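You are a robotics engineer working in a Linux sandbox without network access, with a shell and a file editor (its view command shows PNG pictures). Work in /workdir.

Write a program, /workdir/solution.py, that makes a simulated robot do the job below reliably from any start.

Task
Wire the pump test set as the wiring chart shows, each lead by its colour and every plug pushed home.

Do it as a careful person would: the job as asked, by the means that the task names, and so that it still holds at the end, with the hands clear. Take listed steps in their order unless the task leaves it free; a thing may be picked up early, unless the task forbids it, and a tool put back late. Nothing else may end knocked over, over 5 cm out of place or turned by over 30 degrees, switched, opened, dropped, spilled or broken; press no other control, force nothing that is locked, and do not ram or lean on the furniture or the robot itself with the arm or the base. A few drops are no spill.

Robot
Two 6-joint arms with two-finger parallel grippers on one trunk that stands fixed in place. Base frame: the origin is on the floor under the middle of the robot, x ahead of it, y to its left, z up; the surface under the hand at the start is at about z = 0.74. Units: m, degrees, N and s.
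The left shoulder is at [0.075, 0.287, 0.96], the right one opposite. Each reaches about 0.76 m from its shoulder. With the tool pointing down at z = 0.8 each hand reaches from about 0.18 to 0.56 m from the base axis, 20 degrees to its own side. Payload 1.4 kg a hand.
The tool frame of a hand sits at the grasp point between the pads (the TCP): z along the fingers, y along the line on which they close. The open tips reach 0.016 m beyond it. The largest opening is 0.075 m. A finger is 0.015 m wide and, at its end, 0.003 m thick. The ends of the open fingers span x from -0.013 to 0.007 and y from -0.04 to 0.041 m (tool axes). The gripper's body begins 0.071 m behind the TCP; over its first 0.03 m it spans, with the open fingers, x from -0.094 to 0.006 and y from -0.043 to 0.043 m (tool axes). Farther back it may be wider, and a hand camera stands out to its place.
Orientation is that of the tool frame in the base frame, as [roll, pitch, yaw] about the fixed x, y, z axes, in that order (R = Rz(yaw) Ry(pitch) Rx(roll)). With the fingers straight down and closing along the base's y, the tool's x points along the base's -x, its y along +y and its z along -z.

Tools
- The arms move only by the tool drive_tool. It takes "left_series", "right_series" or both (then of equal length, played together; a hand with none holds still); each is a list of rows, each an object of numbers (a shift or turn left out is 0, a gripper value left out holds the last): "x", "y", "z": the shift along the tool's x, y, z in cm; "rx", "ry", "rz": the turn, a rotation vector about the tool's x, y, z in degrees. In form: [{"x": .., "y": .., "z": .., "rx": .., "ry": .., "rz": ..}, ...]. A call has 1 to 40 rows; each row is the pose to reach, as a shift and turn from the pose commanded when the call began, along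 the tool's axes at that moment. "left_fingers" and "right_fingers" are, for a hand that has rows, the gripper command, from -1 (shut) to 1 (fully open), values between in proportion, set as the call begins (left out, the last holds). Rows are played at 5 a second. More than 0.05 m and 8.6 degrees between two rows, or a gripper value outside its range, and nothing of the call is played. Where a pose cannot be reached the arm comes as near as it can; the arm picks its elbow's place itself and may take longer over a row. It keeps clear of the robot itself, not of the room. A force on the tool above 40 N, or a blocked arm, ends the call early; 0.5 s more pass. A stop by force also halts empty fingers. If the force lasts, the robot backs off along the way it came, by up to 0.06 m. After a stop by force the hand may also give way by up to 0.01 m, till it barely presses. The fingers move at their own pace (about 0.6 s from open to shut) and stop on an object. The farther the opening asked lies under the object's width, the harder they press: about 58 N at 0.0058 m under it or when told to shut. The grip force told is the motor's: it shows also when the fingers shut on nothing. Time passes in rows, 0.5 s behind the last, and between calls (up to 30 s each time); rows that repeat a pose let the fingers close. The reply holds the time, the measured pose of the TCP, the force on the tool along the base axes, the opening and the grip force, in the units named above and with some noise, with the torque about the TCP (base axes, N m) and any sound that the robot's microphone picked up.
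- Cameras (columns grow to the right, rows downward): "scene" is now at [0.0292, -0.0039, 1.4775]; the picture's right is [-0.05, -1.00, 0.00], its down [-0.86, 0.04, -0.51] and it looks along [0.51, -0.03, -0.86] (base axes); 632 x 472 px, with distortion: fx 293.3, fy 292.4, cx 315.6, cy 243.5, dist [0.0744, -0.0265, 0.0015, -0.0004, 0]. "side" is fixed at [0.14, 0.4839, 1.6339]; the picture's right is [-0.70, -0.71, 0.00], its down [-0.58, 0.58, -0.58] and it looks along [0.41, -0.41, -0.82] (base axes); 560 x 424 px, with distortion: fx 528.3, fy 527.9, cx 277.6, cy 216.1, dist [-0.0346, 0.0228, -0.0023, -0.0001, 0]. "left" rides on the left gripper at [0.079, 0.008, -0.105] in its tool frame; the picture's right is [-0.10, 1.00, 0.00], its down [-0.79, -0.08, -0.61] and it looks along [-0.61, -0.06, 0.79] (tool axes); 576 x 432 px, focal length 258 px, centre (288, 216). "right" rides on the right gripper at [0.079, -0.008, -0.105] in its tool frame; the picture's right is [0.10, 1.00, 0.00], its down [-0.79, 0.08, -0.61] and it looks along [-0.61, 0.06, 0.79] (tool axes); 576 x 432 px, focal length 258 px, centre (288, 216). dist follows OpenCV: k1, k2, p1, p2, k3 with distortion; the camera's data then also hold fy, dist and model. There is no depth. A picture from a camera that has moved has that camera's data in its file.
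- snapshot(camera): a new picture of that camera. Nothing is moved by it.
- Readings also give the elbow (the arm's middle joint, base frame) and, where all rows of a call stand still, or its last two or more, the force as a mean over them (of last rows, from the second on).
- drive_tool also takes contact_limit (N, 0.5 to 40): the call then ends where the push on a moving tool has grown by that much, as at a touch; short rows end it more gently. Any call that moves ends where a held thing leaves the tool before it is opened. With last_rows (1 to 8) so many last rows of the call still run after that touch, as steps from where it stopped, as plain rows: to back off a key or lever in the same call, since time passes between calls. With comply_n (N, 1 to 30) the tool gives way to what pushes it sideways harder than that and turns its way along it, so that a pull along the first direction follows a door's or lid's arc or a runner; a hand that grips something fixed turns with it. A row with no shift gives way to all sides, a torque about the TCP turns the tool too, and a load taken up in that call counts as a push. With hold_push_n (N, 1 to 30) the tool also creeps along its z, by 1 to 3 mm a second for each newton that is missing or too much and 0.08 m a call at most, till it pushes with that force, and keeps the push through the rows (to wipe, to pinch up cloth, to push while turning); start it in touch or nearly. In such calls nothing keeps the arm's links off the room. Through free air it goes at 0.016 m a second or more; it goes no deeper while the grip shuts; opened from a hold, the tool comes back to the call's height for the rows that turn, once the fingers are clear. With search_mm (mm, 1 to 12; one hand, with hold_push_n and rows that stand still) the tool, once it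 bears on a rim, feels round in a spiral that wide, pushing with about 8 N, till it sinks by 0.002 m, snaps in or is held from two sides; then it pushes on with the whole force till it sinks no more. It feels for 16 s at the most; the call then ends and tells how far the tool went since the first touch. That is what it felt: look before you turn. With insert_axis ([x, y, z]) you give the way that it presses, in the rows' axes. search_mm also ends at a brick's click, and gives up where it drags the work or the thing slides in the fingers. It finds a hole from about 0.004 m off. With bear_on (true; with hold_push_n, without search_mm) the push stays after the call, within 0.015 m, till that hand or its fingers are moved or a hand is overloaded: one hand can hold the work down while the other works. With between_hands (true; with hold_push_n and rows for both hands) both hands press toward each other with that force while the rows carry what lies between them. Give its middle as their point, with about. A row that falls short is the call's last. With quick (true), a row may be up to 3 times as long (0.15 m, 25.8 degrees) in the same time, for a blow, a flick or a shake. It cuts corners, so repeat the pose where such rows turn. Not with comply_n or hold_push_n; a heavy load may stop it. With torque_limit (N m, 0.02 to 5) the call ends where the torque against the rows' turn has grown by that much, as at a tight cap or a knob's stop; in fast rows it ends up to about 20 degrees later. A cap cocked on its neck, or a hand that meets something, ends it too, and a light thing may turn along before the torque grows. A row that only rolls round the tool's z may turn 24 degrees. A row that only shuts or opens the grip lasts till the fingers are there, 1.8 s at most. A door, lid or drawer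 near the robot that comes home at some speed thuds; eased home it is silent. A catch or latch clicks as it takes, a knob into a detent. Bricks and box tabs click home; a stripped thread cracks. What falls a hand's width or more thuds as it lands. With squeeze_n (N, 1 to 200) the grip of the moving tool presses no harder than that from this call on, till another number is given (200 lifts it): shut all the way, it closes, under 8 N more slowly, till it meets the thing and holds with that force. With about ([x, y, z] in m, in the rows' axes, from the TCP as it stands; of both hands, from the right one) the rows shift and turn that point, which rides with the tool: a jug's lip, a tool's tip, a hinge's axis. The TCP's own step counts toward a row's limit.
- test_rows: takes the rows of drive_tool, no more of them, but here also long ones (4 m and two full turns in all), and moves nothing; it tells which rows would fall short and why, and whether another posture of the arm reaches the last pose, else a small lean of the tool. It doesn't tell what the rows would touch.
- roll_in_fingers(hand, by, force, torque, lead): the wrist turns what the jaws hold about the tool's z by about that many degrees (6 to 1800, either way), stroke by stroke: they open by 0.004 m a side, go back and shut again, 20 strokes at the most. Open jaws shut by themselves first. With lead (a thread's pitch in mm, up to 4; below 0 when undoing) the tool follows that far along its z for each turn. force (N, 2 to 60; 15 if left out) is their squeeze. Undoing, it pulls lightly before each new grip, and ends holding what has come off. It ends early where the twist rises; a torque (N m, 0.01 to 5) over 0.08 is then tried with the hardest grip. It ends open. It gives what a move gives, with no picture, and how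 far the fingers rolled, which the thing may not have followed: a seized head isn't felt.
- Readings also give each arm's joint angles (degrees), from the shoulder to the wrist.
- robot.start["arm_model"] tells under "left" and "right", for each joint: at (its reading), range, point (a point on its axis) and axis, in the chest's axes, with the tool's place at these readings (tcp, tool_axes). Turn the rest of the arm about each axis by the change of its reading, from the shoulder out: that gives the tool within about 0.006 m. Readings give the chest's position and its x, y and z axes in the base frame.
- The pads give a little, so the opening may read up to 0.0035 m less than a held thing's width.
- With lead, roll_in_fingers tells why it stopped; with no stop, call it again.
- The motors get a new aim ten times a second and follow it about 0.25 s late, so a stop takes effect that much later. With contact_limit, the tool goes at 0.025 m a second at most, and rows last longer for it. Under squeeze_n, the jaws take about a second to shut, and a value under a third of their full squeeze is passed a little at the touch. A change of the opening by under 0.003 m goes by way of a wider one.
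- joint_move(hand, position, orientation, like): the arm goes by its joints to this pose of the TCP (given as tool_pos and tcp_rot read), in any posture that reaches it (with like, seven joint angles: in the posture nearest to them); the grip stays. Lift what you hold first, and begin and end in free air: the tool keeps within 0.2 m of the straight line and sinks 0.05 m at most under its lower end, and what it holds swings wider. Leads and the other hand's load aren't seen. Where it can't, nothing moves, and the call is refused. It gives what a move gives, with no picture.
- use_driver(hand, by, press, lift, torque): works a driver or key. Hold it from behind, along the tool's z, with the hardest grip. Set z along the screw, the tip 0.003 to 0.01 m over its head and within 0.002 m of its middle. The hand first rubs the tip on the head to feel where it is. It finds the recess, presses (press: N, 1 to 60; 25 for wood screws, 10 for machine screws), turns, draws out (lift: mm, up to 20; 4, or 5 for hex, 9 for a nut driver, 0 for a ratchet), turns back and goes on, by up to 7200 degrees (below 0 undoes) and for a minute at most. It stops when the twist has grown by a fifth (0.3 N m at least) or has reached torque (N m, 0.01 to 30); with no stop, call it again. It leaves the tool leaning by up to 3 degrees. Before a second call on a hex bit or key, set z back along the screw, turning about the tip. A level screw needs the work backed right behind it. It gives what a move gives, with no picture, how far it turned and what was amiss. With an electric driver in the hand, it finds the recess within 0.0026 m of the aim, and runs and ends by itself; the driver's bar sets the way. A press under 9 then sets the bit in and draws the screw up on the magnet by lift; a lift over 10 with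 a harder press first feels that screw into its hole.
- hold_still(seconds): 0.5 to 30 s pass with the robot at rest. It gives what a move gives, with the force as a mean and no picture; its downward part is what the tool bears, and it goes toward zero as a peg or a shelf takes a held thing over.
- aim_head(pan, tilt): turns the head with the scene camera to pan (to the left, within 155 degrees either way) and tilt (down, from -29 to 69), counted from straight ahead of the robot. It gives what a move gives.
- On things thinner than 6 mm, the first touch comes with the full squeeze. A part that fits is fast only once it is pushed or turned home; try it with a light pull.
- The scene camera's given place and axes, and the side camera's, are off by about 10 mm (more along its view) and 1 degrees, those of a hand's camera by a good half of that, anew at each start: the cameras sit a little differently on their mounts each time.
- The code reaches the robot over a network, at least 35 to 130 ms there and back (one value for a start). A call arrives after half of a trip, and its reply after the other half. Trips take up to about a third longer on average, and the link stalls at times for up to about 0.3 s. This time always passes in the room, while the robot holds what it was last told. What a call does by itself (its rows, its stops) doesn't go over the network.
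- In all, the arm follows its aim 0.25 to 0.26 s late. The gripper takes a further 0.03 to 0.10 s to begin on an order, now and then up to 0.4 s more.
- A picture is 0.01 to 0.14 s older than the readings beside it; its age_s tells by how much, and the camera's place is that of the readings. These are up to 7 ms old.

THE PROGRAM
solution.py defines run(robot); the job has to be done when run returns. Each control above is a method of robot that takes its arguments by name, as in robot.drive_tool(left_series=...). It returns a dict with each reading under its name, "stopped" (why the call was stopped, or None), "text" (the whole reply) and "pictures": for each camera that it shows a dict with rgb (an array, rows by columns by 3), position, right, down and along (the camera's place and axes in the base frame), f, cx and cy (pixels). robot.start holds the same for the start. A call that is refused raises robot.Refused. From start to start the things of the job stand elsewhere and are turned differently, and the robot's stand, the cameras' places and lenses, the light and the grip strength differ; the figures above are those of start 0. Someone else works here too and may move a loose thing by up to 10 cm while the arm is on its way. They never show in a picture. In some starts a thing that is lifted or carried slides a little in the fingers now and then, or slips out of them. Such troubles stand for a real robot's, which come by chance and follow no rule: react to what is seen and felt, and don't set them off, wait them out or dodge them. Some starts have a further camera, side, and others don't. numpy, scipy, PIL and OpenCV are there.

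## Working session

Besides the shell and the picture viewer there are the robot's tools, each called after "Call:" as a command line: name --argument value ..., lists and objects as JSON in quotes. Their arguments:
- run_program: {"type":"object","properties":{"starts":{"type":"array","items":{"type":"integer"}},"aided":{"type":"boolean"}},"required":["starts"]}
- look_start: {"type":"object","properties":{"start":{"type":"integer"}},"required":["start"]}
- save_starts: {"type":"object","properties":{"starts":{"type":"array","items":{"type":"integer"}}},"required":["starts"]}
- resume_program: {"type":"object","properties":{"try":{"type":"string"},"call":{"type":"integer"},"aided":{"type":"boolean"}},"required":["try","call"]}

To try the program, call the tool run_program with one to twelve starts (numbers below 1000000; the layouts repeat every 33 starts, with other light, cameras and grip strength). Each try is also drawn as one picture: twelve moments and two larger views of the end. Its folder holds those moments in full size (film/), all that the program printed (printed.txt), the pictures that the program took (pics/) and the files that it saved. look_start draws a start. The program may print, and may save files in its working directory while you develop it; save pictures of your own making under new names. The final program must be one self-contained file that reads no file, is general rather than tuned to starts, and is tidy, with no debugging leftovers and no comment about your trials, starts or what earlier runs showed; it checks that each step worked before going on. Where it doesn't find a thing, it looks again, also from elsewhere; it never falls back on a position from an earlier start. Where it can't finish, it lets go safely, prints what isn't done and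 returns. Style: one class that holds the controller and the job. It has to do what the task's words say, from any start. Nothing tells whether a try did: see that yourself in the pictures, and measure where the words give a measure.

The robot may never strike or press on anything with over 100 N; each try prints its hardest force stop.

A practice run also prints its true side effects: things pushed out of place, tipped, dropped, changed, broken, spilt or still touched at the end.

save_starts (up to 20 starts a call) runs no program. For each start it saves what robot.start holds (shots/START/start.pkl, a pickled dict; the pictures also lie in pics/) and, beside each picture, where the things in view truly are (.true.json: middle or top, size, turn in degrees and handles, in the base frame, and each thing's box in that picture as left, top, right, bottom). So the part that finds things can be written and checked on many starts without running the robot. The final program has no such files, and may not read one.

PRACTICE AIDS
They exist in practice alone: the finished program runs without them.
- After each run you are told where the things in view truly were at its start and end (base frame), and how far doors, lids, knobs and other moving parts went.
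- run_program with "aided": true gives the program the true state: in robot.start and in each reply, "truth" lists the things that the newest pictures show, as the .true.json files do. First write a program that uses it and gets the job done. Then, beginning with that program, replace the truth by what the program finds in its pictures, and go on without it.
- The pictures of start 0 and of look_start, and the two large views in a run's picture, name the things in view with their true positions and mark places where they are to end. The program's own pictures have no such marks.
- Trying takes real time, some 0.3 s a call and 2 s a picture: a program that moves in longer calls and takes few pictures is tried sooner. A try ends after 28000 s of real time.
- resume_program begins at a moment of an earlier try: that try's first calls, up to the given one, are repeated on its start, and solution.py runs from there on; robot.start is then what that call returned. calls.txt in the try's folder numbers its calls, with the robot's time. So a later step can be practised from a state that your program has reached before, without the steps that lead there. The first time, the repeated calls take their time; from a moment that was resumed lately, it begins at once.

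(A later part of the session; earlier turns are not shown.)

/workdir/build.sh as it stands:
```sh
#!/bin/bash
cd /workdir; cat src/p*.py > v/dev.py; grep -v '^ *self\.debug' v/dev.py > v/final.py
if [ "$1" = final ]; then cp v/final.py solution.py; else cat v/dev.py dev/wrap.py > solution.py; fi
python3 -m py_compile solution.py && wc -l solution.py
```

```bash
cd /workdir; ./build.sh; cat src/p1_head.py src/p2_arm.py
```

```text
1648 solution.py
"""Wire the pump test set: find the boxes, read their labels, and plug in five leads.

Poses are 4 x 4 matrices. A plug's frame lies where its pin leaves the body, a socket's
frame on the panel; both have x along the pin and z up, so they coincide when it is home.
"""
from collections import Counter
from itertools import product
from types import SimpleNamespace as Record

import cv2
import numpy as np
from numpy.linalg import inv, norm
from scipy import fft
from scipy.optimize import linear_sum_assignment
from scipy.spatial.transform import Rotation

HANDS = ("left", "right")
SIDE = {"left": 1, "right": -1}
# The height of the bench, and the least x at which a low hand clears the robot's own stand.
TABLE, STAND = 0.74, 0.138

# The arms: joint stiffness (N m / rad), how far a joint's reading may be off and its play
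# (rad), and a posture from which inverse kinematics starts.
STIFFNESS = np.array([80, 80, 80, 10, 10, 10])
JOINT_ERROR, JOINT_PLAY = np.radians([1, 1.3, 1.3, 2, 2, 2.2]), np.radians(0.4)
POSTURE = np.radians([0, 25, 110, 20, 90, 0])

# The wiring chart: the two sockets of each lead.
CHART = {
    "red": (("ARRAY", "*"), ("CONTROLLER", "P+")),
    "black": (("ARRAY", "_"), ("CONTROLLER", "P-")),
    "brown": (("CONTROLLER", "U"), ("MOTOR", "U")),
    "blue": (("CONTROLLER", "V"), ("MOTOR", "V")),
    "yellow": (("CONTROLLER", "W"), ("MOTOR", "W")),
}

# Front panels: width, sockets from left to right, and the labels to be found over them.
PANELS = {
    "ARRAY": (0.096, (0.021, -0.021), ("*", "_")),
    "CONTROLLER": (0.234, (0.09, 0.05, -0.01, -0.05, -0.09), ("P+", "P-", "U", "V", "W")),
    "MOTOR": (0.136, (0.042, 0.0, -0.042), ("U", "V", "W")),
}
# What stands on a box: how far behind its panel that begins, and how high above the sockets.
ROOFS = {"ARRAY": (0, 0.054), "CONTROLLER": (0.004, 0.074), "MOTOR": (0.015, 0.1)}
SOCKET_HEIGHT, SOCKET_RADIUS, PANEL_TOP = 0.045, 0.009, 0.054
LABEL_LINE, TITLE_LINE, INK_PIXEL = 0.0147, 0.0355, 0.00025
LETTER_UNITS = {"ARRAY": 0.000965, "CONTROLLER": 0.00094, "MOTOR": 0.00094}

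# A plug: its pin, and its body, boot and cable as prisms of (sides, (x, radius), (x, radius)).
PIN, BODY, PLUG_RADIUS, LEAD = 0.016, 0.03, 0.0063, 0.486
PLUG_PARTS = ((8, (0, 0.0064), (-BODY, 0.0068)), (16, (-BODY, 0.0046), (-0.043, 0.0026)),
              (16, (-0.043, 0.0024), (-0.049, 0.0024)))
# The room that it takes, and how much of the cable behind it is too stiff to be pushed aside.
PLUG_BLOCK, STIFF_CABLE = ((-0.05, -0.007, -0.007), (0.002, 0.007, 0.007)), 0.022

# How each colour differs from the bench in log(R/G), log(G/B): direction and strength.
TINTS = {"red": (-3, 0.9), "black": (-126, 0.25), "brown": (10, 0.24), "blue": (-133, 0.9),
         "yellow": (89, 0.95)}
# The same difference for a plug in glare and for one in shade.
SHADES = {"red": ((0.33, -0.11), (1.2, -0.02)), "black": ((-0.08, -0.1), (-0.16, -0.2)),
          "brown": ((0.06, -0.06), (0.33, 0.16)), "blue": ((-0.25, -0.4), (-0.75, -0.76)),
          "yellow": ((0.03, 0.35), (0.03, 1.05))}
# Weights of log(R), log(G) and log(B) by which the brass pin stands out from a plug's body.
BRASS = {**dict.fromkeys(CHART, (-2, 5, -2)), "yellow": (-1, -1, 2)}
VEIL, FAINT_EDGE = 20, 0.012
# How clear a sighting of a plug has to be to be followed, to be noted, and to end the search.
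FAINT, LIKELY, CERTAIN = 0.62, 0.95, 1.3

# The strip of the bench that is mapped, in cells of this size.
CELL = 0.002
BENCH = np.mgrid[0.16:0.56:CELL, -0.7:0.76:CELL, TABLE + PLUG_RADIUS:1:1][..., 0].transpose(1, 2, 0)

# One finger in the tool frame, with y counted outward from its pad.
FINGER_BACK = np.array([(0.004, 0.0022, 0.0155), (0.004, 0.007, -0.0114), (0.004, 0.0098, -0.0194),
                        (0.004, 0.0188, -0.0407), (0.003, 0.026, -0.054), (0.003, 0.026, -0.068)])
FINGER_FRONT = np.array([(0.003, 0, 0.0157), (-0.0074, 0, 0.0155), (-0.0205, 0, 0.0009),
                         (-0.0437, 0.001, -0.0276), (-0.064, 0, -0.041), (-0.089, 0, -0.048)])
# The gripper's body and the camera, as opposite corners.
HAND_BLOCKS = (((-0.094, -0.044, -0.13), (0.006, 0.044, -0.071)),
               ((0.052, -0.028, -0.14), (0.1, 0.028, -0.095)))
FULL_GAP, PICK_GAP, GRIP_GAPS = 0.075, 0.024, (0.009, 0.0138)

# A plug is held with the fingers tilted along it and its front this far ahead of the TCP.
TILT, OVERHANG, GRIP_POINT = 37, 0.029, (-0.022, 0, 0)
# Where the pin feels for the hole, in mm to the left of and above the socket's middle as seen.
FEELING = ((0, -2), (0, -3.5), (0, -1.5), (0, 1), (2.5, -2), (-2.5, -2), (0, -5.5))
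# The push that feels for it, as (advance, force).
PROBE = ((0.007, 1), (0.011, 5), (0.016, 10), (0.017, 16), (0.017, 16), (0.014, 0))
# The pushes that follow, as (force, upward or downward lean, how deep the pin has to be by then).
SHOVES = ((24, 5, 0.003), (27, 9, 0.006), (30, 11, 0.008), (30, 12, 0.009))
# Each attempt at a job adds to its trouble; with this much it is given up.
HOPELESS = 120


def arc(x, y, a, b, start, end):
    angles = np.radians(np.linspace(start, end, 16))
    return list(zip(x + a * np.cos(angles), y + b * np.sin(angles)))


def bowl(low, right):
    bend = arc(right - 3.4, (12.95 + low) / 2, 3.4, (12.95 - low) / 2, 90, -90)
    return [(2.8, 12.95), *bend, (2.8, low)]


# The lettering of the panels as (advance, strokes); "*" and "_" are a lone plus and minus.
STEM = [(2.85, -2), (2.85, 16)]
GLYPHS = {
    "A": (14.8, [[(1.3, -2), (7.4, 14.4), (13.5, -2)], [(4, 4.7), (11, 4.7)]]),
    "C": (14.8, [arc(7.9, 7.05, 5.6, 6.1, 30, 330)]),
    "E": (13.7, [STEM, [(2.8, 12.95), (11.2, 12.95)], [(2.8, 7.1), (10.6, 7.1)],
                 [(2.8, 1.15), (11.6, 1.15)]]),
    "L": (12.5, [STEM, [(2.8, 1.15), (10.7, 1.15)]]),
    "M": (17.1, [STEM, [(3.4, 15), (8.5, 0.2), (13.7, 15)], [(14.3, -2), (14.3, 16)]]),
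    "N": (14.8, [STEM, [(3, 14), (11.9, 0)], [(12.1, -2), (12.1, 16)]]),
    "O": (15.9, [arc(7.95, 7.05, 5.65, 6.1, 0, 180), arc(7.95, 7.05, 5.65, 6.1, 180, 360)]),
    "P": (13.7, [STEM, bowl(6.1, 11.5)]),
    "R": (14.8, [STEM, bowl(6.5, 12.1), [(8.8, 6.3), (13.8, -2)]]),
    "T": (12.5, [[(6.25, -2), (6.25, 13)], [(1.5, 12.95), (11, 12.95)]]),
    "U": (14.8, [[(2.7, 16), *arc(7.4, 5.2, 4.7, 4.2, 180, 360), (12.1, 16)]]),
    "V": (13.7, [[(1, 16), (6.85, 0), (12.7, 16)]]),
    "W": (19.3, [[(1.1, 16), (5.4, -0.4), (9.65, 14.4), (13.9, -0.4), (18.2, 16)]]),
    "Y": (11.8, [[(-1.1, 16), (4.95, 6.2), (11, 16)], [(4.95, 6.2), (4.95, -2)]]),
    "+": (12.0, [[(2, 6.8), (10, 6.8)], [(6, 2.8), (6, 10.8)]]),
    "-": (6.8, [[(2, 5.3), (4.8, 5.3)]]),
    "*": (12.4, [[(1.6, 7.7), (10.4, 7.7)], [(6, 3.3), (6, 12.1)]]),
    "_": (12.0, [[(1, 6.65), (11, 6.65)]]),
}


def frame(position=(0, 0, 0), yaw=0.0, roll=0.0, tilt=0.0):
    """A pose turned to the left by yaw, rolled about its x, then with its x raised by tilt."""
    pose = np.eye(4)
    pose[:3, :3] = Rotation.from_euler("ZXY", [yaw, roll, -tilt], degrees=True).as_matrix()
    pose[:3, 3] = position
    return pose


def hand_frame(position, yaw=0.0, roll=0.0, tilt=0.0):
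    """A tool pose: fingers straight down at tilt 0, pointing along yaw at tilt 90."""
    return frame(position, yaw, roll, tilt) @ np.diag([-1.0, 1, -1, 1])


def hand_angles(pose):
    """The yaw, roll and tilt of a tool pose."""
    turn = Rotation.from_matrix(pose[:3, :3] * [-1, 1, -1])
    return turn.as_euler("ZXY", degrees=True) * [1, 1, -1]


def twist(step):
    pose = np.eye(4)
    pose[:3, :3], pose[:3, 3] = Rotation.from_rotvec(step[3:6]).as_matrix(), step[:3]
    return pose


def untwist(pose):
    return np.r_[pose[:3, 3], Rotation.from_matrix(pose[:3, :3]).as_rotvec()]


def carry(pose, points):
    return np.asarray(points) @ pose[:3, :3].T + pose[:3, 3]


def heading(pose):
    return np.degrees(np.arctan2(pose[1, 0], pose[0, 0]))


def doubt(millimetres, degrees):
    """The covariance of a pose, along and about its own axes."""
    return np.diag(np.r_[np.ones(3) * millimetres / 1000, np.ones(3) * np.radians(degrees)] ** 2)


def project(view, points):
    local = (np.asarray(points) - view.eye[:3, 3]) @ view.eye[:3, :3]
    return view.centre + view.focal * local[..., :2] / np.maximum(local[..., 2:], 1e-3)


def sample(image, pixels):
    grid = np.clip(pixels, -9, 9999).astype(np.float32).reshape(len(pixels), -1, 2)
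    values = cv2.remap(image, grid, None, cv2.INTER_LINEAR, borderMode=cv2.BORDER_REPLICATE)
    return values.reshape(pixels.shape[:-1] + image.shape[2:])


def correlate(image, template):
    """The sum of a template's products with each window of an image, over all channels."""
    size = [fft.next_fast_len(count, True) for count in image.shape[:2]]
    whole, part = (fft.rfft2(np.atleast_3d(each), size, axes=(0, 1)) for each in (image, template))
    rows, columns = np.subtract(image.shape[:2], template.shape[:2]) + 1
    return fft.irfft2(np.einsum("ijk,ijk->ij", whole, part.conj()), size)[:rows, :columns]


def resemble(image, usable, template):
    """The correlation coefficient of a template with the usable pixels in each window of an image."""
    def covariance(both, first, second):
        return both - first * second / count

    image, ones = image * usable, np.ones_like(template)
    count, seen, drawn = correlate(usable, ones) + 1, correlate(image, ones), correlate(usable, template)
    least = 0.6 * template.var() * template.size
    return covariance(correlate(image, template), seen, drawn) / np.sqrt(
        np.maximum(covariance(correlate(image ** 2, ones), seen, seen), 1e-6 * template.size)
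        * np.maximum(covariance(correlate(usable, template ** 2), drawn, drawn), least))


def segments(line, length):
    """Cut a polyline into pieces of about that length: (starts, ends)."""
    cuts = [np.linspace(a, b, max(2, int(round(norm(b - a) / length)) + 1))
            for a, b in zip(line[:-1], line[1:])]
    return np.vstack([cut[:-1] for cut in cuts]), np.vstack([cut[1:] for cut in cuts])


def ramp(value, zero, one):
    return np.clip((value - zero) / (one - zero), 0, 1)


def raised(pose, height, back=0.0):
    return frame((-back, 0, height)) @ pose


def middle(plug_pose):
    return carry(plug_pose, (-BODY / 2, 0, 0))


def turned(plug_pose):
    """The same body with its ends exchanged."""
    return plug_pose @ frame((-BODY, 0, 0), 180)


def corners(low, high):
    return np.array(list(product(*zip(low, high))))


class Setback(Exception):
    """A step did not work out."""


class Wiring:
    """The controller of both arms and the wiring job."""

    def __init__(self, robot):
        self.robot, self.reply = robot, robot.start
        self.arms = {hand: self.load_arm(hand) for hand in HANDS}
        # What is learnt on the way: each arm's joint errors, then each box's x, y and yaw.
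        self.state = np.zeros(21)
        self.state_cov = np.diag(np.r_[JOINT_ERROR, JOINT_ERROR, (0.1, 0.1, 0.02) * 3] ** 2)
        self.boxes, self.sockets, self.plugs, self.ghosts = {}, [], [], []
        self.clutter = np.ones(BENCH.shape[:2], np.float32)
        # The hands that are free, the leads drawn out so far, and what has failed how badly.
        self.hands, self.draws, self.trouble, self.sounds = HANDS, [], Counter(), ""

    # ------------------------------------------------------------------ arms

    def load_arm(self, hand):
        start = self.robot.start
        model, chest = start["arm_model"][hand], frame(start["chest position"])
        chest[:3, :3] = np.transpose(start["chest axes"])
        used = np.flatnonzero(norm(model["axis"], axis=1) > 0.5)
        axes = np.array(model["axis"])[used] @ chest[:3, :3].T
        tool = frame(model["tcp"])
        tool[:3, :3] = Rotation.from_matrix(np.transpose(model["tool_axes"])).as_matrix()
        mount = inv(self.read_pose(hand)) @ self.camera_pose(start["pictures"][hand])
        return Record(used=used, at=np.radians(model["at"])[used], tool=chest @ tool,
                      limits=np.radians(model["range"])[used].T, told_mount=mount, mount=mount,
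                      points=carry(chest, model["point"])[used], slot=6 * HANDS.index(hand) + np.arange(6),
                      axes=axes / norm(axes, axis=1, keepdims=True))

    def read_pose(self, hand):
        pose = frame(self.reply[hand + "_tool_pos"])
        pose[:3, :3] = Rotation.from_euler("xyz", self.reply[hand + "_tcp_rot"], True).as_matrix()
        return pose

    def angles(self, hand):
        return np.radians(self.reply[hand + "_joint angles"])[self.arms[hand].used]

    def gap(self, hand):
        return self.reply[hand + "_finger_gap"]

    def holding(self, hand):
        return self.gap(hand) > 0.003 and self.reply[hand + "_finger_force"] > 20

    def forward(self, hand, angles, point=(0, 0, 0)):
        """The tool's pose at these joint angles, and the Jacobian of a point on the tool."""
        arm, pose, links = self.arms[hand], np.eye(4), np.tile(np.eye(4), (6, 1, 1))
        links[:, :3, :3] = Rotation.from_rotvec(arm.axes * (angles - arm.at)[:, None]).as_matrix()
        links[:, :3, 3] = arm.points - np.einsum("nij,nj->ni", links[:, :3, :3], arm.points)
        points, axes = [], []
        for link, origin, axis in zip(links, arm.points, arm.axes):
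            pose = pose @ link
            points.append(carry(pose, origin))
            axes.append(pose[:3, :3] @ axis)
        pose = pose @ arm.tool
        return pose, np.hstack([np.cross(axes, carry(pose, point) - points), axes]).T

    def inverse(self, hand, target, angles=POSTURE):
        """The joint angles for a tool pose, and the degrees they keep from their limits."""
        weights = np.array([1, 1, 1, 0.2, 0.2, 0.2])
        for _ in range(25):
            pose, slopes = self.forward(hand, angles)
            error = weights * np.r_[(target - pose)[:3, 3], untwist(target @ inv(pose))[3:]]
            if norm(error) < 5e-5:
                return angles, self.margin(hand, angles)
            slopes = weights[:, None] * slopes
            step = np.linalg.solve(slopes.T @ slopes + 1e-4 * np.eye(6), slopes.T @ error)
            angles = angles + step * min(1, 0.5 / np.abs(step).max())
        return angles, -90

    def margin(self, hand, angles):
        low, high = self.arms[hand].limits
        return np.degrees(np.minimum(angles - low, high - angles).min())

    def correction(self, hand, angles, state):
        """What takes the tool's pose as read to where the tool truly is."""
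        truly = self.forward(hand, angles + state[self.arms[hand].slot])[0]
        return truly @ inv(self.forward(hand, angles)[0])

    def pose(self, hand):
        return self.correction(hand, self.angles(hand), self.state) @ self.read_pose(hand)

    def as_read(self, hand, pose):
        """What the readings will tell when the tool truly has this pose."""
        angles = self.inverse(hand, pose, self.angles(hand))[0] - self.state[self.arms[hand].slot]
        return inv(self.correction(hand, angles, self.state)) @ pose

    def learn(self, hand, noise, misfit):
        """A Kalman update of the state, by a misfit that would be zero if it were right."""
        rest = misfit(self.state)
        slopes = np.transpose([(misfit(self.state + step) - rest) / 1e-5 for step in np.eye(21) * 1e-5])
        play = slopes[:, self.arms[hand].slot] * JOINT_PLAY
        spread = slopes @ self.state_cov @ slopes.T + noise + play @ play.T
        surprise = rest @ np.linalg.solve(spread, rest) / len(rest)
        self.debug3 = surprise
        gain = self.state_cov @ slopes.T @ inv(spread) / max(1, surprise / 3)
        self.state = self.state - gain @ rest
        self.state_cov = self.state_cov - gain @ slopes @ self.state_cov

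    def play(self, hand, steps, **options):
        """Drive a hand through poses that are given in its present tool frame."""
        units = np.r_[np.full(3, 100), np.full(3, np.degrees(1))]
        rows = [dict(zip(("x", "y", "z", "rx", "ry", "rz"), (untwist(step) * units).tolist()))
                for step in steps]
        try:
            self.reply = self.robot.drive_tool(**{hand + "_series": rows}, **options)
        except self.robot.Refused as refusal:
            raise Setback(f"a move of the {hand} hand was refused ({refusal})") from refusal
        self.sounds += str(self.reply.get("heard", ""))

    def set_gap(self, hand, width):
        """Open or shut the fingers, again if a stop has halted them."""
        for _ in range(3):
            if abs(self.gap(hand) - width) > 0.002:
                self.play(hand, [np.eye(4)], **{hand + "_fingers": 2 * width / FULL_GAP - 1})
            if not self.reply["stopped"]:
                return

    @staticmethod
    def path(poses, pace=1.0):
        """Evenly spaced tool poses from the first of these poses through the others."""
        points, rows = [np.r_[pose[:3, 3], hand_angles(pose)] for pose in poses], []
        for start, end in zip(points, points[1:]):
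            count = max(norm((end - start)[:3]) / 0.03, np.abs(end - start)[3:].sum() / 8) / pace
            rows += [hand_frame(point[:3], *point[3:])
                     for point in np.linspace(start, end, int(count) + 2)[1:]]
        return rows

    def move(self, hand, *poses, pace=1.0):
        """Move through poses; with a lead in hand in short stretches, in case it catches."""
        way = [self.read_pose(hand)] + [self.as_read(hand, pose) for pose in poses]
        rows = way[:1] + self.path(way, pace)
        stretch, allowed = (int(2 / pace), 0.035) if self.holding(hand) else (40, 0.055)
        for first in range(0, len(rows) - 1, stretch):
            start, *part = rows[first:first + stretch + 1]
            self.play(hand, [inv(start) @ row for row in part])
            if self.reply["stopped"]:
                raise Setback(f"the {hand} hand met something ({self.reply['stopped']})")
            if norm((self.read_pose(hand) - part[-1])[:3, 3]) > allowed:
                back = self.path([part[-1], self.read_pose(hand)])[:40]
                self.play(hand, [inv(part[-1]) @ row for row in back])
                raise Setback(f"the {hand} hand was held back")

    def settle(self, hand, target, tolerance, point=(0, 0, 0)):
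        """Repeat a move until a point of the tool is there, in spite of sag and friction."""
        for _ in range(6):
            error = inv(self.pose(hand)) @ target
            if norm(carry(error, point) - point) < tolerance and norm(untwist(error)[3:]) < 0.025:
                return
            self.move(hand, target, pace=0.4)

    def pressing(self, hand, angles, point, force):
        """The joint angles to aim at, so that the soft joints press with a force at a point."""
        return angles + self.forward(hand, angles, point)[1][:3].T @ force / STIFFNESS

    def push(self, hand, point, axes, stages, pace=1.0):
        """Press a point of the tool through stages of (advance, force ahead, leftward, upward)."""
        def aim(stage):
            there = self.inverse(hand, frame(axes[:3, 0] * stage[0]) @ start, angles)[0]
            there = self.pressing(hand, there, point, axes[:3, :3] @ stage[1:])
            return inv(start) @ self.forward(hand, there)[0]

        angles, steps, stages = self.angles(hand), [], np.array([(0, 0, 0, 0), *stages])
        start = self.forward(hand, angles)[0]
        for stage, following in zip(stages, stages[1:]):
            change = untwist(inv(aim(stage)) @ aim(following)) / pace
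            count = max(norm(change[:3]) / 0.043, norm(change[3:]) / 0.135,
                        abs(following[0] - stage[0]) / 0.0025)
            steps += map(aim, np.linspace(stage, following, int(count) + 2)[1:])
        self.play(hand, steps[:40])

    # ------------------------------------------------------------------ keeping clear

    def hand_points(self, gap):
        """Points along the edges of the fingers, the gripper's body and the camera."""
        lines = [self.finger(part, side, gap) for part in (FINGER_BACK, FINGER_FRONT) for side in (1, -1)]
        lines += [corners(*block)[[0, 1, 3, 2, 6, 7, 5, 4, 0, 2, 3, 7, 6, 4, 5, 1]] for block in HAND_BLOCKS]
        return np.vstack([np.r_[segments(line, 0.01)[0], line] for line in lines])

    def fingertip_level(self, pose, gap):
        tips = np.r_[FINGER_BACK[:1], FINGER_FRONT[:2]]
        return min(carry(pose, self.finger(tips, side, gap))[:, 2].min() for side in (1, -1))

    def blocks(self, cable=0.0):
        """The boxes and the plugs in them, as (pose, lower corner, upper corner)."""
        for name, box in self.boxes.items():
            pose, half, (behind, top) = self.box_pose(box), PANELS[name][0] / 2 + 0.002, ROOFS[name]
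            yield pose, (0, -half, -SOCKET_HEIGHT), (0.1, half, PANEL_TOP)
            yield pose, (behind, -half, 0), (0.1, half, top)
        for socket in self.sockets:
            if socket.done:
                yield self.socket_pose(socket), np.subtract(PLUG_BLOCK[0], (cable, 0, 0)), PLUG_BLOCK[1]

    def clearances(self, poses, points, cable=0.0):
        """For each tool pose, how near these points of the hand come to a box or a plug in one."""
        cloud, gaps = np.array([carry(pose, points) for pose in poses]), [np.ones(len(poses))]
        for pose, low, high in self.blocks(cable):
            local = carry(inv(pose), cloud)
            gaps.append(norm(local - np.clip(local, low, high), axis=2).min(axis=1))
        return np.min(gaps, axis=0)

    def within_reach(self, hand, pose):
        """The pose, drawn toward the middle of the arm's range as far as it has to be."""
        inward = np.r_[(0.27, 0.29 * SIDE[hand]) - pose[:2, 3], 0]
        for share in np.arange(0, 0.7, 0.04):
            if self.inverse(hand, frame(share * inward) @ pose)[1] > 1:
                return frame(share * inward) @ pose
        return pose

    def travel(self, hand, goal, load=np.zeros((0, 3))):
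        """Go to a pose by the most direct way that is clear, with an idle other hand parked."""
        for other in set(self.hands) - {hand}:
            self.park(other)
        start, points = self.pose(hand), np.r_[self.hand_points(self.gap(hand)), load]
        wanted, best = min(0.03, 0.9 * self.clearances([start, goal], points).min()), (-1, None)
        for lift in (None, (0.01, 0.03), (0.02, 0.06), (0.06, 0.03), (0.06, 0.09), (0.11, 0.05)):
            way = [self.within_reach(hand, raised(end, *lift)) for end in (start, goal) if lift] + [goal]
            room = self.clearances(self.path([start, *way], 0.5), points).min()
            best = max(best, (room, way), key=lambda option: option[0])
            if room >= wanted:
                break
        self.move(hand, *best[1])

    def park(self, hand):
        start, goal = self.pose(hand), hand_frame((0.25, 0.42 * SIDE[hand], 0.96), tilt=10)
        if norm(start[:3, 3] - goal[:3, 3]) > 0.05:
            self.move(hand, self.within_reach(hand, raised(start, max(0, 0.91 - start[2, 3]), 0.03)), goal)
```

Call:
run_program --starts '[356,400,401,402,403,404,405,406,407,408,409,410]' --aided true

```text
start 356: the program ran to its end; ended at 899 s after 718 calls; force stops 1, the hardest at 40 N; side effects: none; picture: runs/044_start356/film.png
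truly, at the start (base frame, m): blue patch lead middle [0.305, -0.017, 0.743]; blue plug middle [0.303, 0.211, 0.746], turned 0.0 degrees; blue plug middle [0.307, -0.245, 0.746], turned 0.0 degrees; red patch lead middle [0.327, -0.096, 0.743]; red plug middle [0.322, 0.132, 0.746], turned 1.0 degrees; red plug middle [0.332, -0.324, 0.746], turned 1.0 degrees; yellow patch lead middle [0.417, -0.059, 0.743]; yellow plug middle [0.462, 0.164, 0.746], turned -11.0 degrees; yellow plug middle [0.372, -0.283, 0.746], turned -11.0 degrees; black patch lead middle [0.418, -0.147, 0.744]; black plug middle [0.417, 0.08, 0.747], turned 3.0 degrees; black plug middle [0.408, -0.373, 0.746], turned -1.0 degrees; brown patch lead middle [0.459, -0.154, 0.743]; brown plug middle [0.458, 0.074, 0.746], turned 0.0 degrees; brown plug middle [0.46, -0.382, 0.746], turned 0.0 degrees; torn diaphragm middle [0.34, 0.49, 0.749], turned -20.0 degrees
truly, at the end (base frame, m): blue patch lead middle [0.383, -0.234, 0.765]; blue plug middle [0.498, -0.14, 0.785], turned -88.0 degrees; blue plug middle [0.498, -0.318, 0.785], turned 90.0 degrees; red patch lead middle [0.385, 0.089, 0.764]; red plug middle [0.498, 0.191, 0.785], turned -87.0 degrees; red plug middle [0.498, 0.0, 0.785], turned 91.0 degrees; yellow patch lead middle [0.384, -0.275, 0.764]; yellow plug middle [0.498, -0.18, 0.785], turned -89.0 degrees; yellow plug middle [0.498, -0.36, 0.785], turned 90.0 degrees; black patch lead middle [0.385, 0.049, 0.764]; black plug middle [0.498, 0.149, 0.785], turned -90.0 degrees; black plug middle [0.498, -0.04, 0.785], turned 90.0 degrees; brown patch lead middle [0.409, -0.253, 0.769]; brown plug middle [0.498, -0.1, 0.785], turned -89.0 degrees; brown plug middle [0.498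, -0.402, 0.785], turned 91.0 degrees; torn diaphragm middle [0.34, 0.49, 0.749], turned -20.0 degrees
All five leads are plugged in as the chart shows.
calls 717 done 10 cpu 89

start 400: the program ran to its end; ended at 950 s after 737 calls; force stops 0; side effects: none; picture: runs/044_start400/film.png
truly, at the start (base frame, m): blue patch lead middle [0.308, -0.038, 0.743]; blue plug middle [0.31, 0.19, 0.746], turned -1.0 degrees; blue plug middle [0.306, -0.266, 0.746], turned -1.0 degrees; red patch lead middle [0.339, 0.088, 0.743]; red plug middle [0.347, 0.316, 0.746], turned -2.0 degrees; red plug middle [0.332, -0.14, 0.746], turned -2.0 degrees; yellow patch lead middle [0.384, -0.034, 0.743]; yellow plug middle [0.381, 0.194, 0.746], turned 1.0 degrees; yellow plug middle [0.387, -0.262, 0.746], turned 1.0 degrees; black patch lead middle [0.457, 0.048, 0.744]; black plug middle [0.431, 0.275, 0.746], turned -175.0 degrees; black plug middle [0.483, -0.179, 0.746], turned 2.0 degrees; brown patch lead middle [0.459, -0.029, 0.743]; brown plug middle [0.473, 0.199, 0.746], turned -4.0 degrees; brown plug middle [0.455, -0.257, 0.746], turned 1.0 degrees
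truly, at the end (base frame, m): blue patch lead middle [0.383, -0.134, 0.765]; blue plug middle [0.498, -0.04, 0.785], turned -90.0 degrees; blue plug middle [0.498, -0.218, 0.785], turned 93.0 degrees; red patch lead middle [0.385, 0.19, 0.765]; red plug middle [0.498, 0.291, 0.785], turned -91.0 degrees; red plug middle [0.498, 0.1, 0.785], turned 90.0 degrees; yellow patch lead middle [0.384, -0.176, 0.764]; yellow plug middle [0.498, -0.08, 0.785], turned -88.0 degrees; yellow plug middle [0.498, -0.26, 0.785], turned 89.0 degrees; black patch lead middle [0.385, 0.148, 0.765]; black plug middle [0.498, 0.249, 0.785], turned -91.0 degrees; black plug middle [0.498, 0.06, 0.785], turned 90.0 degrees; brown patch lead middle [0.409, -0.153, 0.77]; brown plug middle [0.498, 0.0, 0.785], turned -89.0 degrees; brown plug middle [0.498, -0.302, 0.785], turned 89.0 degrees; torn diaphragm middle [0.34, 0.59, 0.749], turned -20.0 degrees
All five leads are plugged in as the chart shows.
calls 736 done 10 cpu 90

start 401: the program ran to its end; ended at 989 s after 741 calls; force stops 0; side effects: none; picture: runs/044_start401/film.png
truly, at the start (base frame, m): blue patch lead middle [0.316, -0.043, 0.744]; blue plug middle [0.302, 0.184, 0.746], turned 4.0 degrees; blue plug middle [0.329, -0.271, 0.746], turned 4.0 degrees; red patch lead middle [0.322, 0.079, 0.744]; red plug middle [0.316, 0.306, 0.746], turned 1.0 degrees; red plug middle [0.327, -0.149, 0.746], turned -1.0 degrees; yellow patch lead middle [0.391, -0.069, 0.743]; yellow plug middle [0.383, 0.158, 0.746], turned 2.0 degrees; yellow plug middle [0.399, -0.297, 0.746], turned 2.0 degrees; black patch lead middle [0.456, 0.056, 0.743]; black plug middle [0.43, 0.282, 0.746], turned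 5.0 degrees; black plug middle [0.481, -0.171, 0.746], turned 6.0 degrees; brown patch lead middle [0.436, -0.052, 0.743]; brown plug middle [0.419, 0.174, 0.746], turned 8.0 degrees; brown plug middle [0.436, -0.28, 0.746], turned -1.0 degrees
truly, at the end (base frame, m): blue patch lead middle [0.384, -0.136, 0.763]; blue plug middle [0.498, -0.04, 0.785], turned -89.0 degrees; blue plug middle [0.498, -0.218, 0.785], turned 90.0 degrees; red patch lead middle [0.385, 0.189, 0.764]; red plug middle [0.498, 0.291, 0.785], turned -87.0 degrees; red plug middle [0.498, 0.1, 0.785], turned 92.0 degrees; yellow patch lead middle [0.383, -0.176, 0.767]; yellow plug middle [0.498, -0.08, 0.785], turned -90.0 degrees; yellow plug middle [0.498, -0.26, 0.785], turned 88.0 degrees; black patch lead middle [0.385, 0.149, 0.764]; black plug middle [0.498, 0.249, 0.785], turned -90.0 degrees; black plug middle [0.498, 0.06, 0.785], turned 91.0 degrees; brown patch lead middle [0.408, -0.153, 0.773]; brown plug middle [0.498, 0.0, 0.785], turned -88.0 degrees; brown plug middle [0.498, -0.302, 0.785], turned 89.0 degrees; torn diaphragm middle [0.34, 0.59, 0.749], turned -20.0 degrees
All five leads are plugged in as the chart shows.
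calls 740 done 10 cpu 102

start 402: the program ran to its end; ended at 1170 s after 953 calls; force stops 1, the hardest at 40 N; side effects: none; picture: runs/044_start402/film.png
truly, at the start (base frame, m): blue patch lead middle [0.397, -0.137, 0.746]; blue plug middle [0.44, 0.086, 0.746], turned -7.0 degrees; blue plug middle [0.332, -0.355, 0.746], turned -20.0 degrees; red patch lead middle [0.415, 0.088, 0.745]; red plug middle [0.395, 0.316, 0.747], turned 4.0 degrees; red plug middle [0.422, -0.14, 0.746], turned -177.0 degrees; yellow patch lead middle [0.318, -0.039, 0.743]; yellow plug middle [0.314, 0.189, 0.746], turned 1.0 degrees; yellow plug middle [0.323, -0.267, 0.746], turned 1.0 degrees; black patch lead middle [0.359, 0.047, 0.743]; black plug middle [0.354, 0.274, 0.746], turned 1.0 degrees; black plug middle [0.367, -0.181, 0.746], turned 4.0 degrees; brown patch lead middle [0.406, -0.065, 0.743]; brown plug middle [0.424, 0.162, 0.746], turned -178.0 degrees; brown plug middle [0.385, -0.291, 0.746], turned -4.0 degrees; wiring chart middle [0.72, -0.102, 0.873], turned -87.0 degrees
truly, at the end (base frame, m): blue patch lead middle [0.334, -0.135, 0.764]; blue plug middle [0.448, -0.04, 0.785], turned -89.0 degrees; blue plug middle [0.448, -0.218, 0.785], turned 90.0 degrees; red patch lead middle [0.335, 0.195, 0.766]; red plug middle [0.448, 0.291, 0.785], turned -90.0 degrees; red plug middle [0.448, 0.1, 0.785], turned -90.0 degrees; yellow patch lead middle [0.333, -0.175, 0.766]; yellow plug middle [0.448, -0.08, 0.785], turned -88.0 degrees; yellow plug middle [0.448, -0.26, 0.785], turned 89.0 degrees; black patch lead middle [0.334, 0.151, 0.765]; black plug middle [0.448, 0.249, 0.785], turned -90.0 degrees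; black plug middle [0.448, 0.06, 0.785], turned -92.0 degrees; brown patch lead middle [0.36, -0.153, 0.77]; brown plug middle [0.448, 0.0, 0.785], turned 90.0 degrees; brown plug middle [0.447, -0.302, 0.785], turned 90.0 degrees; torn diaphragm middle [0.29, 0.59, 0.749], turned -20.0 degrees
All five leads are plugged in as the chart shows.
calls 952 done 10 cpu 134

start 403: the program ran to its end; ended at 1042 s after 809 calls; force stops 2, the hardest at 40 N; side effects: none; picture: runs/044_start403/film.png
truly, at the start (base frame, m): blue patch lead middle [0.276, -0.064, 0.743]; blue plug middle [0.344, 0.145, 0.746], turned -36.0 degrees; blue plug middle [0.299, -0.284, 0.746], turned -163.0 degrees; red patch lead middle [0.318, -0.003, 0.743]; red plug middle [0.309, 0.225, 0.746], turned 3.0 degrees; red plug middle [0.33, -0.231, 0.746], turned 2.0 degrees; yellow patch lead middle [0.406, -0.148, 0.743]; yellow plug middle [0.378, 0.076, 0.746], turned 15.0 degrees; yellow plug middle [0.42, -0.374, 0.746], turned 6.0 degrees; black patch lead middle [0.384, 0.01, 0.743]; black plug middle [0.367, 0.237, 0.746], turned 6.0 degrees; black plug middle [0.41, -0.215, 0.746], turned 11.0 degrees; brown patch lead middle [0.466, 0.039, 0.743]; brown plug middle [0.474, 0.267, 0.746], turned -2.0 degrees; brown plug middle [0.459, -0.189, 0.746], turned -2.0 degrees
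truly, at the end (base frame, m): blue patch lead middle [0.383, -0.133, 0.767]; blue plug middle [0.498, -0.04, 0.785], turned -90.0 degrees; blue plug middle [0.498, -0.218, 0.785], turned -89.0 degrees; red patch lead middle [0.385, 0.19, 0.766]; red plug middle [0.498, 0.291, 0.785], turned -91.0 degrees; red plug middle [0.498, 0.1, 0.785], turned 90.0 degrees; yellow patch lead middle [0.384, -0.176, 0.764]; yellow plug middle [0.498, -0.08, 0.785], turned -89.0 degrees; yellow plug middle [0.498, -0.26, 0.785], turned 90.0 degrees; black patch lead middle [0.385, 0.149, 0.764]; black plug middle [0.498, 0.249, 0.785], turned -89.0 degrees; black plug middle [0.498, 0.06, 0.785], turned 90.0 degrees; brown patch lead middle [0.409, -0.153, 0.769]; brown plug middle [0.498, 0.0, 0.785], turned -88.0 degrees; brown plug middle [0.498, -0.302, 0.785], turned 91.0 degrees; torn diaphragm middle [0.34, 0.59, 0.749], turned -20.0 degrees
All five leads are plugged in as the chart shows.
calls 808 done 10 cpu 108

start 404: the program ran to its end; ended at 820 s after 635 calls; force stops 0; side effects: none; picture: runs/044_start404/film.png
truly, at the start (base frame, m): blue patch lead middle [0.241, 0.02, 0.743]; blue plug middle [0.243, 0.248, 0.746], turned 0.0 degrees; blue plug middle [0.239, -0.208, 0.746], turned 0.0 degrees; red patch lead middle [0.292, 0.094, 0.743]; red plug middle [0.296, 0.322, 0.746], turned -1.0 degrees; red plug middle [0.289, -0.134, 0.746], turned -1.0 degrees; yellow patch lead middle [0.323, -0.036, 0.743]; yellow plug middle [0.337, 0.192, 0.746], turned -3.0 degrees; yellow plug middle [0.31, -0.263, 0.746], turned -3.0 degrees; black patch lead middle [0.367, 0.055, 0.743]; black plug middle [0.383, 0.282, 0.746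], turned -4.0 degrees; black plug middle [0.351, -0.172, 0.746], turned -4.0 degrees; brown patch lead middle [0.419, -0.039, 0.743]; brown plug middle [0.426, 0.189, 0.746], turned -2.0 degrees; brown plug middle [0.412, -0.267, 0.746], turned -2.0 degrees
truly, at the end (base frame, m): blue patch lead middle [0.333, -0.135, 0.766]; blue plug middle [0.448, -0.04, 0.785], turned -90.0 degrees; blue plug middle [0.448, -0.218, 0.785], turned 89.0 degrees; red patch lead middle [0.335, 0.19, 0.765]; red plug middle [0.448, 0.291, 0.785], turned -88.0 degrees; red plug middle [0.448, 0.1, 0.785], turned 90.0 degrees; yellow patch lead middle [0.334, -0.176, 0.764]; yellow plug middle [0.448, -0.08, 0.785], turned -90.0 degrees; yellow plug middle [0.448, -0.26, 0.785], turned 89.0 degrees; black patch lead middle [0.335, 0.149, 0.764]; black plug middle [0.448, 0.249, 0.785], turned -90.0 degrees; black plug middle [0.448, 0.06, 0.785], turned 91.0 degrees; brown patch lead middle [0.359, -0.153, 0.771]; brown plug middle [0.448, 0.0, 0.785], turned -90.0 degrees; brown plug middle [0.448, -0.302, 0.785], turned 91.0 degrees; torn diaphragm middle [0.29, 0.59, 0.749], turned -20.0 degrees
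All five leads are plugged in as the chart shows.
calls 634 done 10 cpu 72

start 405: the program ran to its end; ended at 989 s after 741 calls; force stops 0; side effects: none; picture: runs/044_start405/film.png
truly, at the start (base frame, m): blue patch lead middle [0.249, -0.161, 0.743]; blue plug middle [0.245, 0.067, 0.746], turned 1.0 degrees; blue plug middle [0.254, -0.389, 0.746], turned 1.0 degrees; red patch lead middle [0.271, -0.01, 0.743]; red plug middle [0.25, 0.216, 0.746], turned 5.0 degrees; red plug middle [0.293, -0.237, 0.746], turned 5.0 degrees; yellow patch lead middle [0.313, -0.118, 0.743]; yellow plug middle [0.322, 0.109, 0.746], turned -2.0 degrees; yellow plug middle [0.305, -0.346, 0.746], turned -2.0 degrees; black patch lead middle [0.364, -0.004, 0.744]; black plug middle [0.344, 0.222, 0.746], turned 0.0 degrees; black plug middle [0.422, -0.223, 0.746], turned 19.0 degrees; brown patch lead middle [0.384, -0.077, 0.743]; brown plug middle [0.384, 0.143, 0.746], turned 13.0 degrees; brown plug middle [0.388, -0.296, 0.746], turned 16.0 degrees
truly, at the end (base frame, m): blue patch lead middle [0.333, -0.234, 0.765]; blue plug middle [0.448, -0.14, 0.785], turned -90.0 degrees; blue plug middle [0.448, -0.318, 0.785], turned 93.0 degrees; red patch lead middle [0.335, 0.09, 0.765]; red plug middle [0.448, 0.191, 0.785], turned -89.0 degrees; red plug middle [0.448, 0.0, 0.785], turned 92.0 degrees; yellow patch lead middle [0.334, -0.275, 0.764]; yellow plug middle [0.448, -0.18, 0.785], turned -89.0 degrees; yellow plug middle [0.448, -0.36, 0.785], turned 92.0 degrees; black patch lead middle [0.335, 0.049, 0.764]; black plug middle [0.448, 0.149, 0.785], turned -90.0 degrees; black plug middle [0.448, -0.04, 0.785],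 turned 91.0 degrees; brown patch lead middle [0.359, -0.253, 0.77]; brown plug middle [0.448, -0.1, 0.785], turned -90.0 degrees; brown plug middle [0.448, -0.402, 0.785], turned 89.0 degrees; torn diaphragm middle [0.29, 0.49, 0.749], turned -20.0 degrees
All five leads are plugged in as the chart shows.
calls 740 done 10 cpu 95

start 406: the program ran to its end; ended at 1023 s after 782 calls; force stops 0; side effects: none; picture: runs/044_start406/film.png
truly, at the start (base frame, m): blue patch lead middle [0.33, -0.071, 0.743]; blue plug middle [0.296, 0.145, 0.747], turned 27.0 degrees; blue plug middle [0.322, -0.296, 0.746], turned 1.0 degrees; red patch lead middle [0.325, 0.119, 0.744]; red plug middle [0.295, 0.345, 0.746], turned 5.0 degrees; red plug middle [0.361, -0.106, 0.747], turned 2.0 degrees; yellow patch lead middle [0.375, -0.071, 0.743]; yellow plug middle [0.375, 0.157, 0.746], turned 0.0 degrees; yellow plug middle [0.374, -0.299, 0.746], turned 0.0 degrees; black patch lead middle [0.431, 0.108, 0.744]; black plug middle [0.388, 0.332, 0.746], turned 10.0 degrees; black plug middle [0.47, -0.116, 0.746], turned 10.0 degrees; brown patch lead middle [0.439, 0.0, 0.743]; brown plug middle [0.441, 0.228, 0.746], turned 0.0 degrees; brown plug middle [0.437, -0.228, 0.746], turned 0.0 degrees
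truly, at the end (base frame, m): blue patch lead middle [0.383, -0.135, 0.766]; blue plug middle [0.498, -0.04, 0.785], turned -90.0 degrees; blue plug middle [0.498, -0.218, 0.785], turned 89.0 degrees; red patch lead middle [0.385, 0.189, 0.765]; red plug middle [0.498, 0.291, 0.785], turned -89.0 degrees; red plug middle [0.498, 0.1, 0.785], turned 92.0 degrees; yellow patch lead middle [0.384, -0.175, 0.764]; yellow plug middle [0.498, -0.08, 0.785], turned -88.0 degrees; yellow plug middle [0.498, -0.26, 0.785], turned 90.0 degrees; black patch lead middle [0.385, 0.147, 0.764]; black plug middle [0.498, 0.249, 0.785], turned -89.0 degrees; black plug middle [0.498, 0.06, 0.785], turned 92.0 degrees; brown patch lead middle [0.409, -0.153, 0.77]; brown plug middle [0.498, 0.0, 0.785], turned -88.0 degrees; brown plug middle [0.498, -0.302, 0.785], turned 89.0 degrees; torn diaphragm middle [0.34, 0.59, 0.749], turned -20.0 degrees
All five leads are plugged in as the chart shows.
calls 781 done 10 cpu 108

start 407: the program ran to its end; ended at 829 s after 619 calls; force stops 0; side effects: none; picture: runs/044_start407/film.png
truly, at the start (base frame, m): blue patch lead middle [0.252, -0.052, 0.743]; blue plug middle [0.243, 0.176, 0.746], turned 2.0 degrees; blue plug middle [0.26, -0.28, 0.746], turned 2.0 degrees; red patch lead middle [0.265, 0.099, 0.743]; red plug middle [0.244, 0.326, 0.746], turned 5.0 degrees; red plug middle [0.286, -0.128, 0.746], turned 5.0 degrees; yellow patch lead middle [0.342, -0.058, 0.743]; yellow plug middle [0.336, 0.17, 0.746], turned 2.0 degrees; yellow plug middle [0.349, -0.286, 0.746], turned 2.0 degrees; black patch lead middle [0.378, 0.11, 0.743]; black plug middle [0.358, 0.336, 0.746], turned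 7.0 degrees; black plug middle [0.391, -0.117, 0.746], turned 5.0 degrees; brown patch lead middle [0.406, 0.032, 0.743]; brown plug middle [0.384, 0.259, 0.746], turned 5.0 degrees; brown plug middle [0.426, -0.196, 0.746], turned 4.0 degrees; wiring chart middle [0.693, 0.103, 0.873], turned -92.0 degrees
truly, at the end (base frame, m): blue patch lead middle [0.333, -0.134, 0.766]; blue plug middle [0.448, -0.04, 0.785], turned -90.0 degrees; blue plug middle [0.448, -0.218, 0.785], turned 89.0 degrees; red patch lead middle [0.335, 0.189, 0.765]; red plug middle [0.448, 0.291, 0.785], turned -91.0 degrees; red plug middle [0.448, 0.1, 0.785], turned 92.0 degrees; yellow patch lead middle [0.334, -0.176, 0.764]; yellow plug middle [0.448, -0.08, 0.785], turned -89.0 degrees; yellow plug middle [0.448, -0.26, 0.785], turned 91.0 degrees; black patch lead middle [0.335, 0.149, 0.764]; black plug middle [0.448, 0.249, 0.785], turned -89.0 degrees; black plug middle [0.448, 0.06, 0.785], turned 90.0 degrees; brown patch lead middle [0.359, -0.153, 0.77]; brown plug middle [0.448, 0.0, 0.785], turned -90.0 degrees; brown plug middle [0.448, -0.302, 0.785], turned 90.0 degrees; torn diaphragm middle [0.29, 0.59, 0.749], turned -20.0 degrees
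All five leads are plugged in as the chart shows.
calls 618 done 10 cpu 69

start 408: the program ran to its end; ended at 938 s after 704 calls; force stops 0; side effects: none; picture: runs/044_start408/film.png
truly, at the start (base frame, m): blue patch lead middle [0.265, -0.079, 0.743]; blue plug middle [0.248, 0.148, 0.746], turned 4.0 degrees; blue plug middle [0.283, -0.306, 0.746], turned 4.0 degrees; red patch lead middle [0.295, 0.159, 0.743]; red plug middle [0.289, 0.387, 0.746], turned 1.0 degrees; red plug middle [0.315, -0.067, 0.747], turned 7.0 degrees; yellow patch lead middle [0.302, 0.001, 0.743]; yellow plug middle [0.312, 0.228, 0.746], turned -3.0 degrees; yellow plug middle [0.291, -0.227, 0.746], turned -3.0 degrees; black patch lead middle [0.371, 0.046, 0.743]; black plug middle [0.374, 0.274, 0.746], turned -1.0 degrees; black plug middle [0.367, -0.182, 0.746], turned -1.0 degrees; brown patch lead middle [0.406, -0.074, 0.743]; brown plug middle [0.43, 0.153, 0.746], turned -6.0 degrees; brown plug middle [0.382, -0.301, 0.746], turned -6.0 degrees
truly, at the end (base frame, m): blue patch lead middle [0.333, -0.135, 0.765]; blue plug middle [0.448, -0.04, 0.785], turned -89.0 degrees; blue plug middle [0.448, -0.218, 0.785], turned 89.0 degrees; red patch lead middle [0.336, 0.19, 0.764]; red plug middle [0.448, 0.291, 0.785], turned -91.0 degrees; red plug middle [0.448, 0.1, 0.785], turned 90.0 degrees; yellow patch lead middle [0.334, -0.176, 0.764]; yellow plug middle [0.448, -0.08, 0.785], turned -90.0 degrees; yellow plug middle [0.448, -0.26, 0.785], turned 91.0 degrees; black patch lead middle [0.335, 0.149, 0.766]; black plug middle [0.448, 0.249, 0.785], turned -91.0 degrees; black plug middle [0.448, 0.06, 0.785], turned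 90.0 degrees; brown patch lead middle [0.359, -0.153, 0.769]; brown plug middle [0.448, 0.0, 0.785], turned -90.0 degrees; brown plug middle [0.448, -0.302, 0.785], turned 91.0 degrees; torn diaphragm middle [0.29, 0.59, 0.749], turned -20.0 degrees
All five leads are plugged in as the chart shows.
calls 703 done 10 cpu 98

start 409: the program ran to its end; ended at 735 s after 578 calls; force stops 0; side effects: none; picture: runs/044_start409/film.png
truly, at the start (base frame, m): blue patch lead middle [0.307, -0.078, 0.743]; blue plug middle [0.318, 0.149, 0.746], turned -1.0 degrees; blue plug middle [0.295, -0.306, 0.746], turned -3.0 degrees; red patch lead middle [0.333, 0.007, 0.743]; red plug middle [0.324, 0.234, 0.746], turned 7.0 degrees; red plug middle [0.339, -0.221, 0.746], turned 2.0 degrees; yellow patch lead middle [0.394, -0.041, 0.743]; yellow plug middle [0.382, 0.187, 0.746], turned 3.0 degrees; yellow plug middle [0.407, -0.269, 0.746], turned 3.0 degrees; black patch lead middle [0.442, 0.116, 0.743]; black plug middle [0.484, 0.34, 0.746], turned -11.0 degrees; black plug middle [0.4, -0.108, 0.746], turned -10.0 degrees; brown patch lead middle [0.466, -0.017, 0.743]; brown plug middle [0.474, 0.211, 0.746], turned -3.0 degrees; brown plug middle [0.46, -0.245, 0.746], turned -2.0 degrees
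truly, at the end (base frame, m): blue patch lead middle [0.383, -0.135, 0.766]; blue plug middle [0.498, -0.04, 0.785], turned -90.0 degrees; blue plug middle [0.498, -0.218, 0.785], turned 89.0 degrees; red patch lead middle [0.385, 0.19, 0.766]; red plug middle [0.498, 0.291, 0.785], turned -91.0 degrees; red plug middle [0.498, 0.1, 0.785], turned 90.0 degrees; yellow patch lead middle [0.384, -0.176, 0.764]; yellow plug middle [0.498, -0.08, 0.785], turned -90.0 degrees; yellow plug middle [0.498, -0.26, 0.785], turned 89.0 degrees; black patch lead middle [0.385, 0.149, 0.764]; black plug middle [0.498, 0.249, 0.785], turned -90.0 degrees; black plug middle [0.497, 0.06, 0.785], turned 91.0 degrees; brown patch lead middle [0.409, -0.153, 0.77]; brown plug middle [0.498, 0.0, 0.785], turned -88.0 degrees; brown plug middle [0.498, -0.302, 0.785], turned 90.0 degrees; torn diaphragm middle [0.34, 0.59, 0.749], turned -20.0 degrees
All five leads are plugged in as the chart shows.
calls 577 done 10 cpu 72

start 410: the program ran to its end; ended at 820 s after 635 calls; force stops 1, the hardest at 40 N; side effects: none; picture: runs/044_start410/film.png
truly, at the start (base frame, m): blue patch lead middle [0.312, -0.104, 0.743]; blue plug middle [0.314, 0.123, 0.746], turned 0.0 degrees; blue plug middle [0.314, -0.331, 0.746], turned 2.0 degrees; red patch lead middle [0.327, 0.038, 0.744]; red plug middle [0.322, 0.266, 0.746], turned -180.0 degrees; red plug middle [0.35, -0.188, 0.746], turned 8.0 degrees; yellow patch lead middle [0.369, -0.052, 0.743]; yellow plug middle [0.371, 0.176, 0.746], turned 0.0 degrees; yellow plug middle [0.367, -0.28, 0.746], turned 0.0 degrees; black patch lead middle [0.452, 0.065, 0.743]; black plug middle [0.44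, 0.293, 0.746], turned 3.0 degrees; black plug middle [0.465, -0.163, 0.746], turned 3.0 degrees; brown patch lead middle [0.429, -0.059, 0.743]; brown plug middle [0.435, 0.169, 0.746], turned -2.0 degrees; brown plug middle [0.422, -0.287, 0.746], turned -2.0 degrees
truly, at the end (base frame, m): blue patch lead middle [0.383, -0.134, 0.766]; blue plug middle [0.498, -0.04, 0.785], turned -89.0 degrees; blue plug middle [0.498, -0.218, 0.785], turned 89.0 degrees; red patch lead middle [0.386, 0.19, 0.764]; red plug middle [0.498, 0.291, 0.785], turned 88.0 degrees; red plug middle [0.498, 0.1, 0.785], turned 90.0 degrees; yellow patch lead middle [0.384, -0.175, 0.764]; yellow plug middle [0.498, -0.08, 0.785], turned -90.0 degrees; yellow plug middle [0.498, -0.26, 0.785], turned 92.0 degrees; black patch lead middle [0.385, 0.149, 0.764]; black plug middle [0.498, 0.249, 0.785], turned -91.0 degrees; black plug middle [0.498, 0.06, 0.785], turned 90.0 degrees; brown patch lead middle [0.409, -0.153, 0.769]; brown plug middle [0.498, 0.0, 0.785], turned -89.0 degrees; brown plug middle [0.498, -0.302, 0.785], turned 89.0 degrees; torn diaphragm middle [0.34, 0.59, 0.749], turned -20.0 degrees
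All five leads are plugged in as the chart shows.
calls 634 done 10 cpu 72
```

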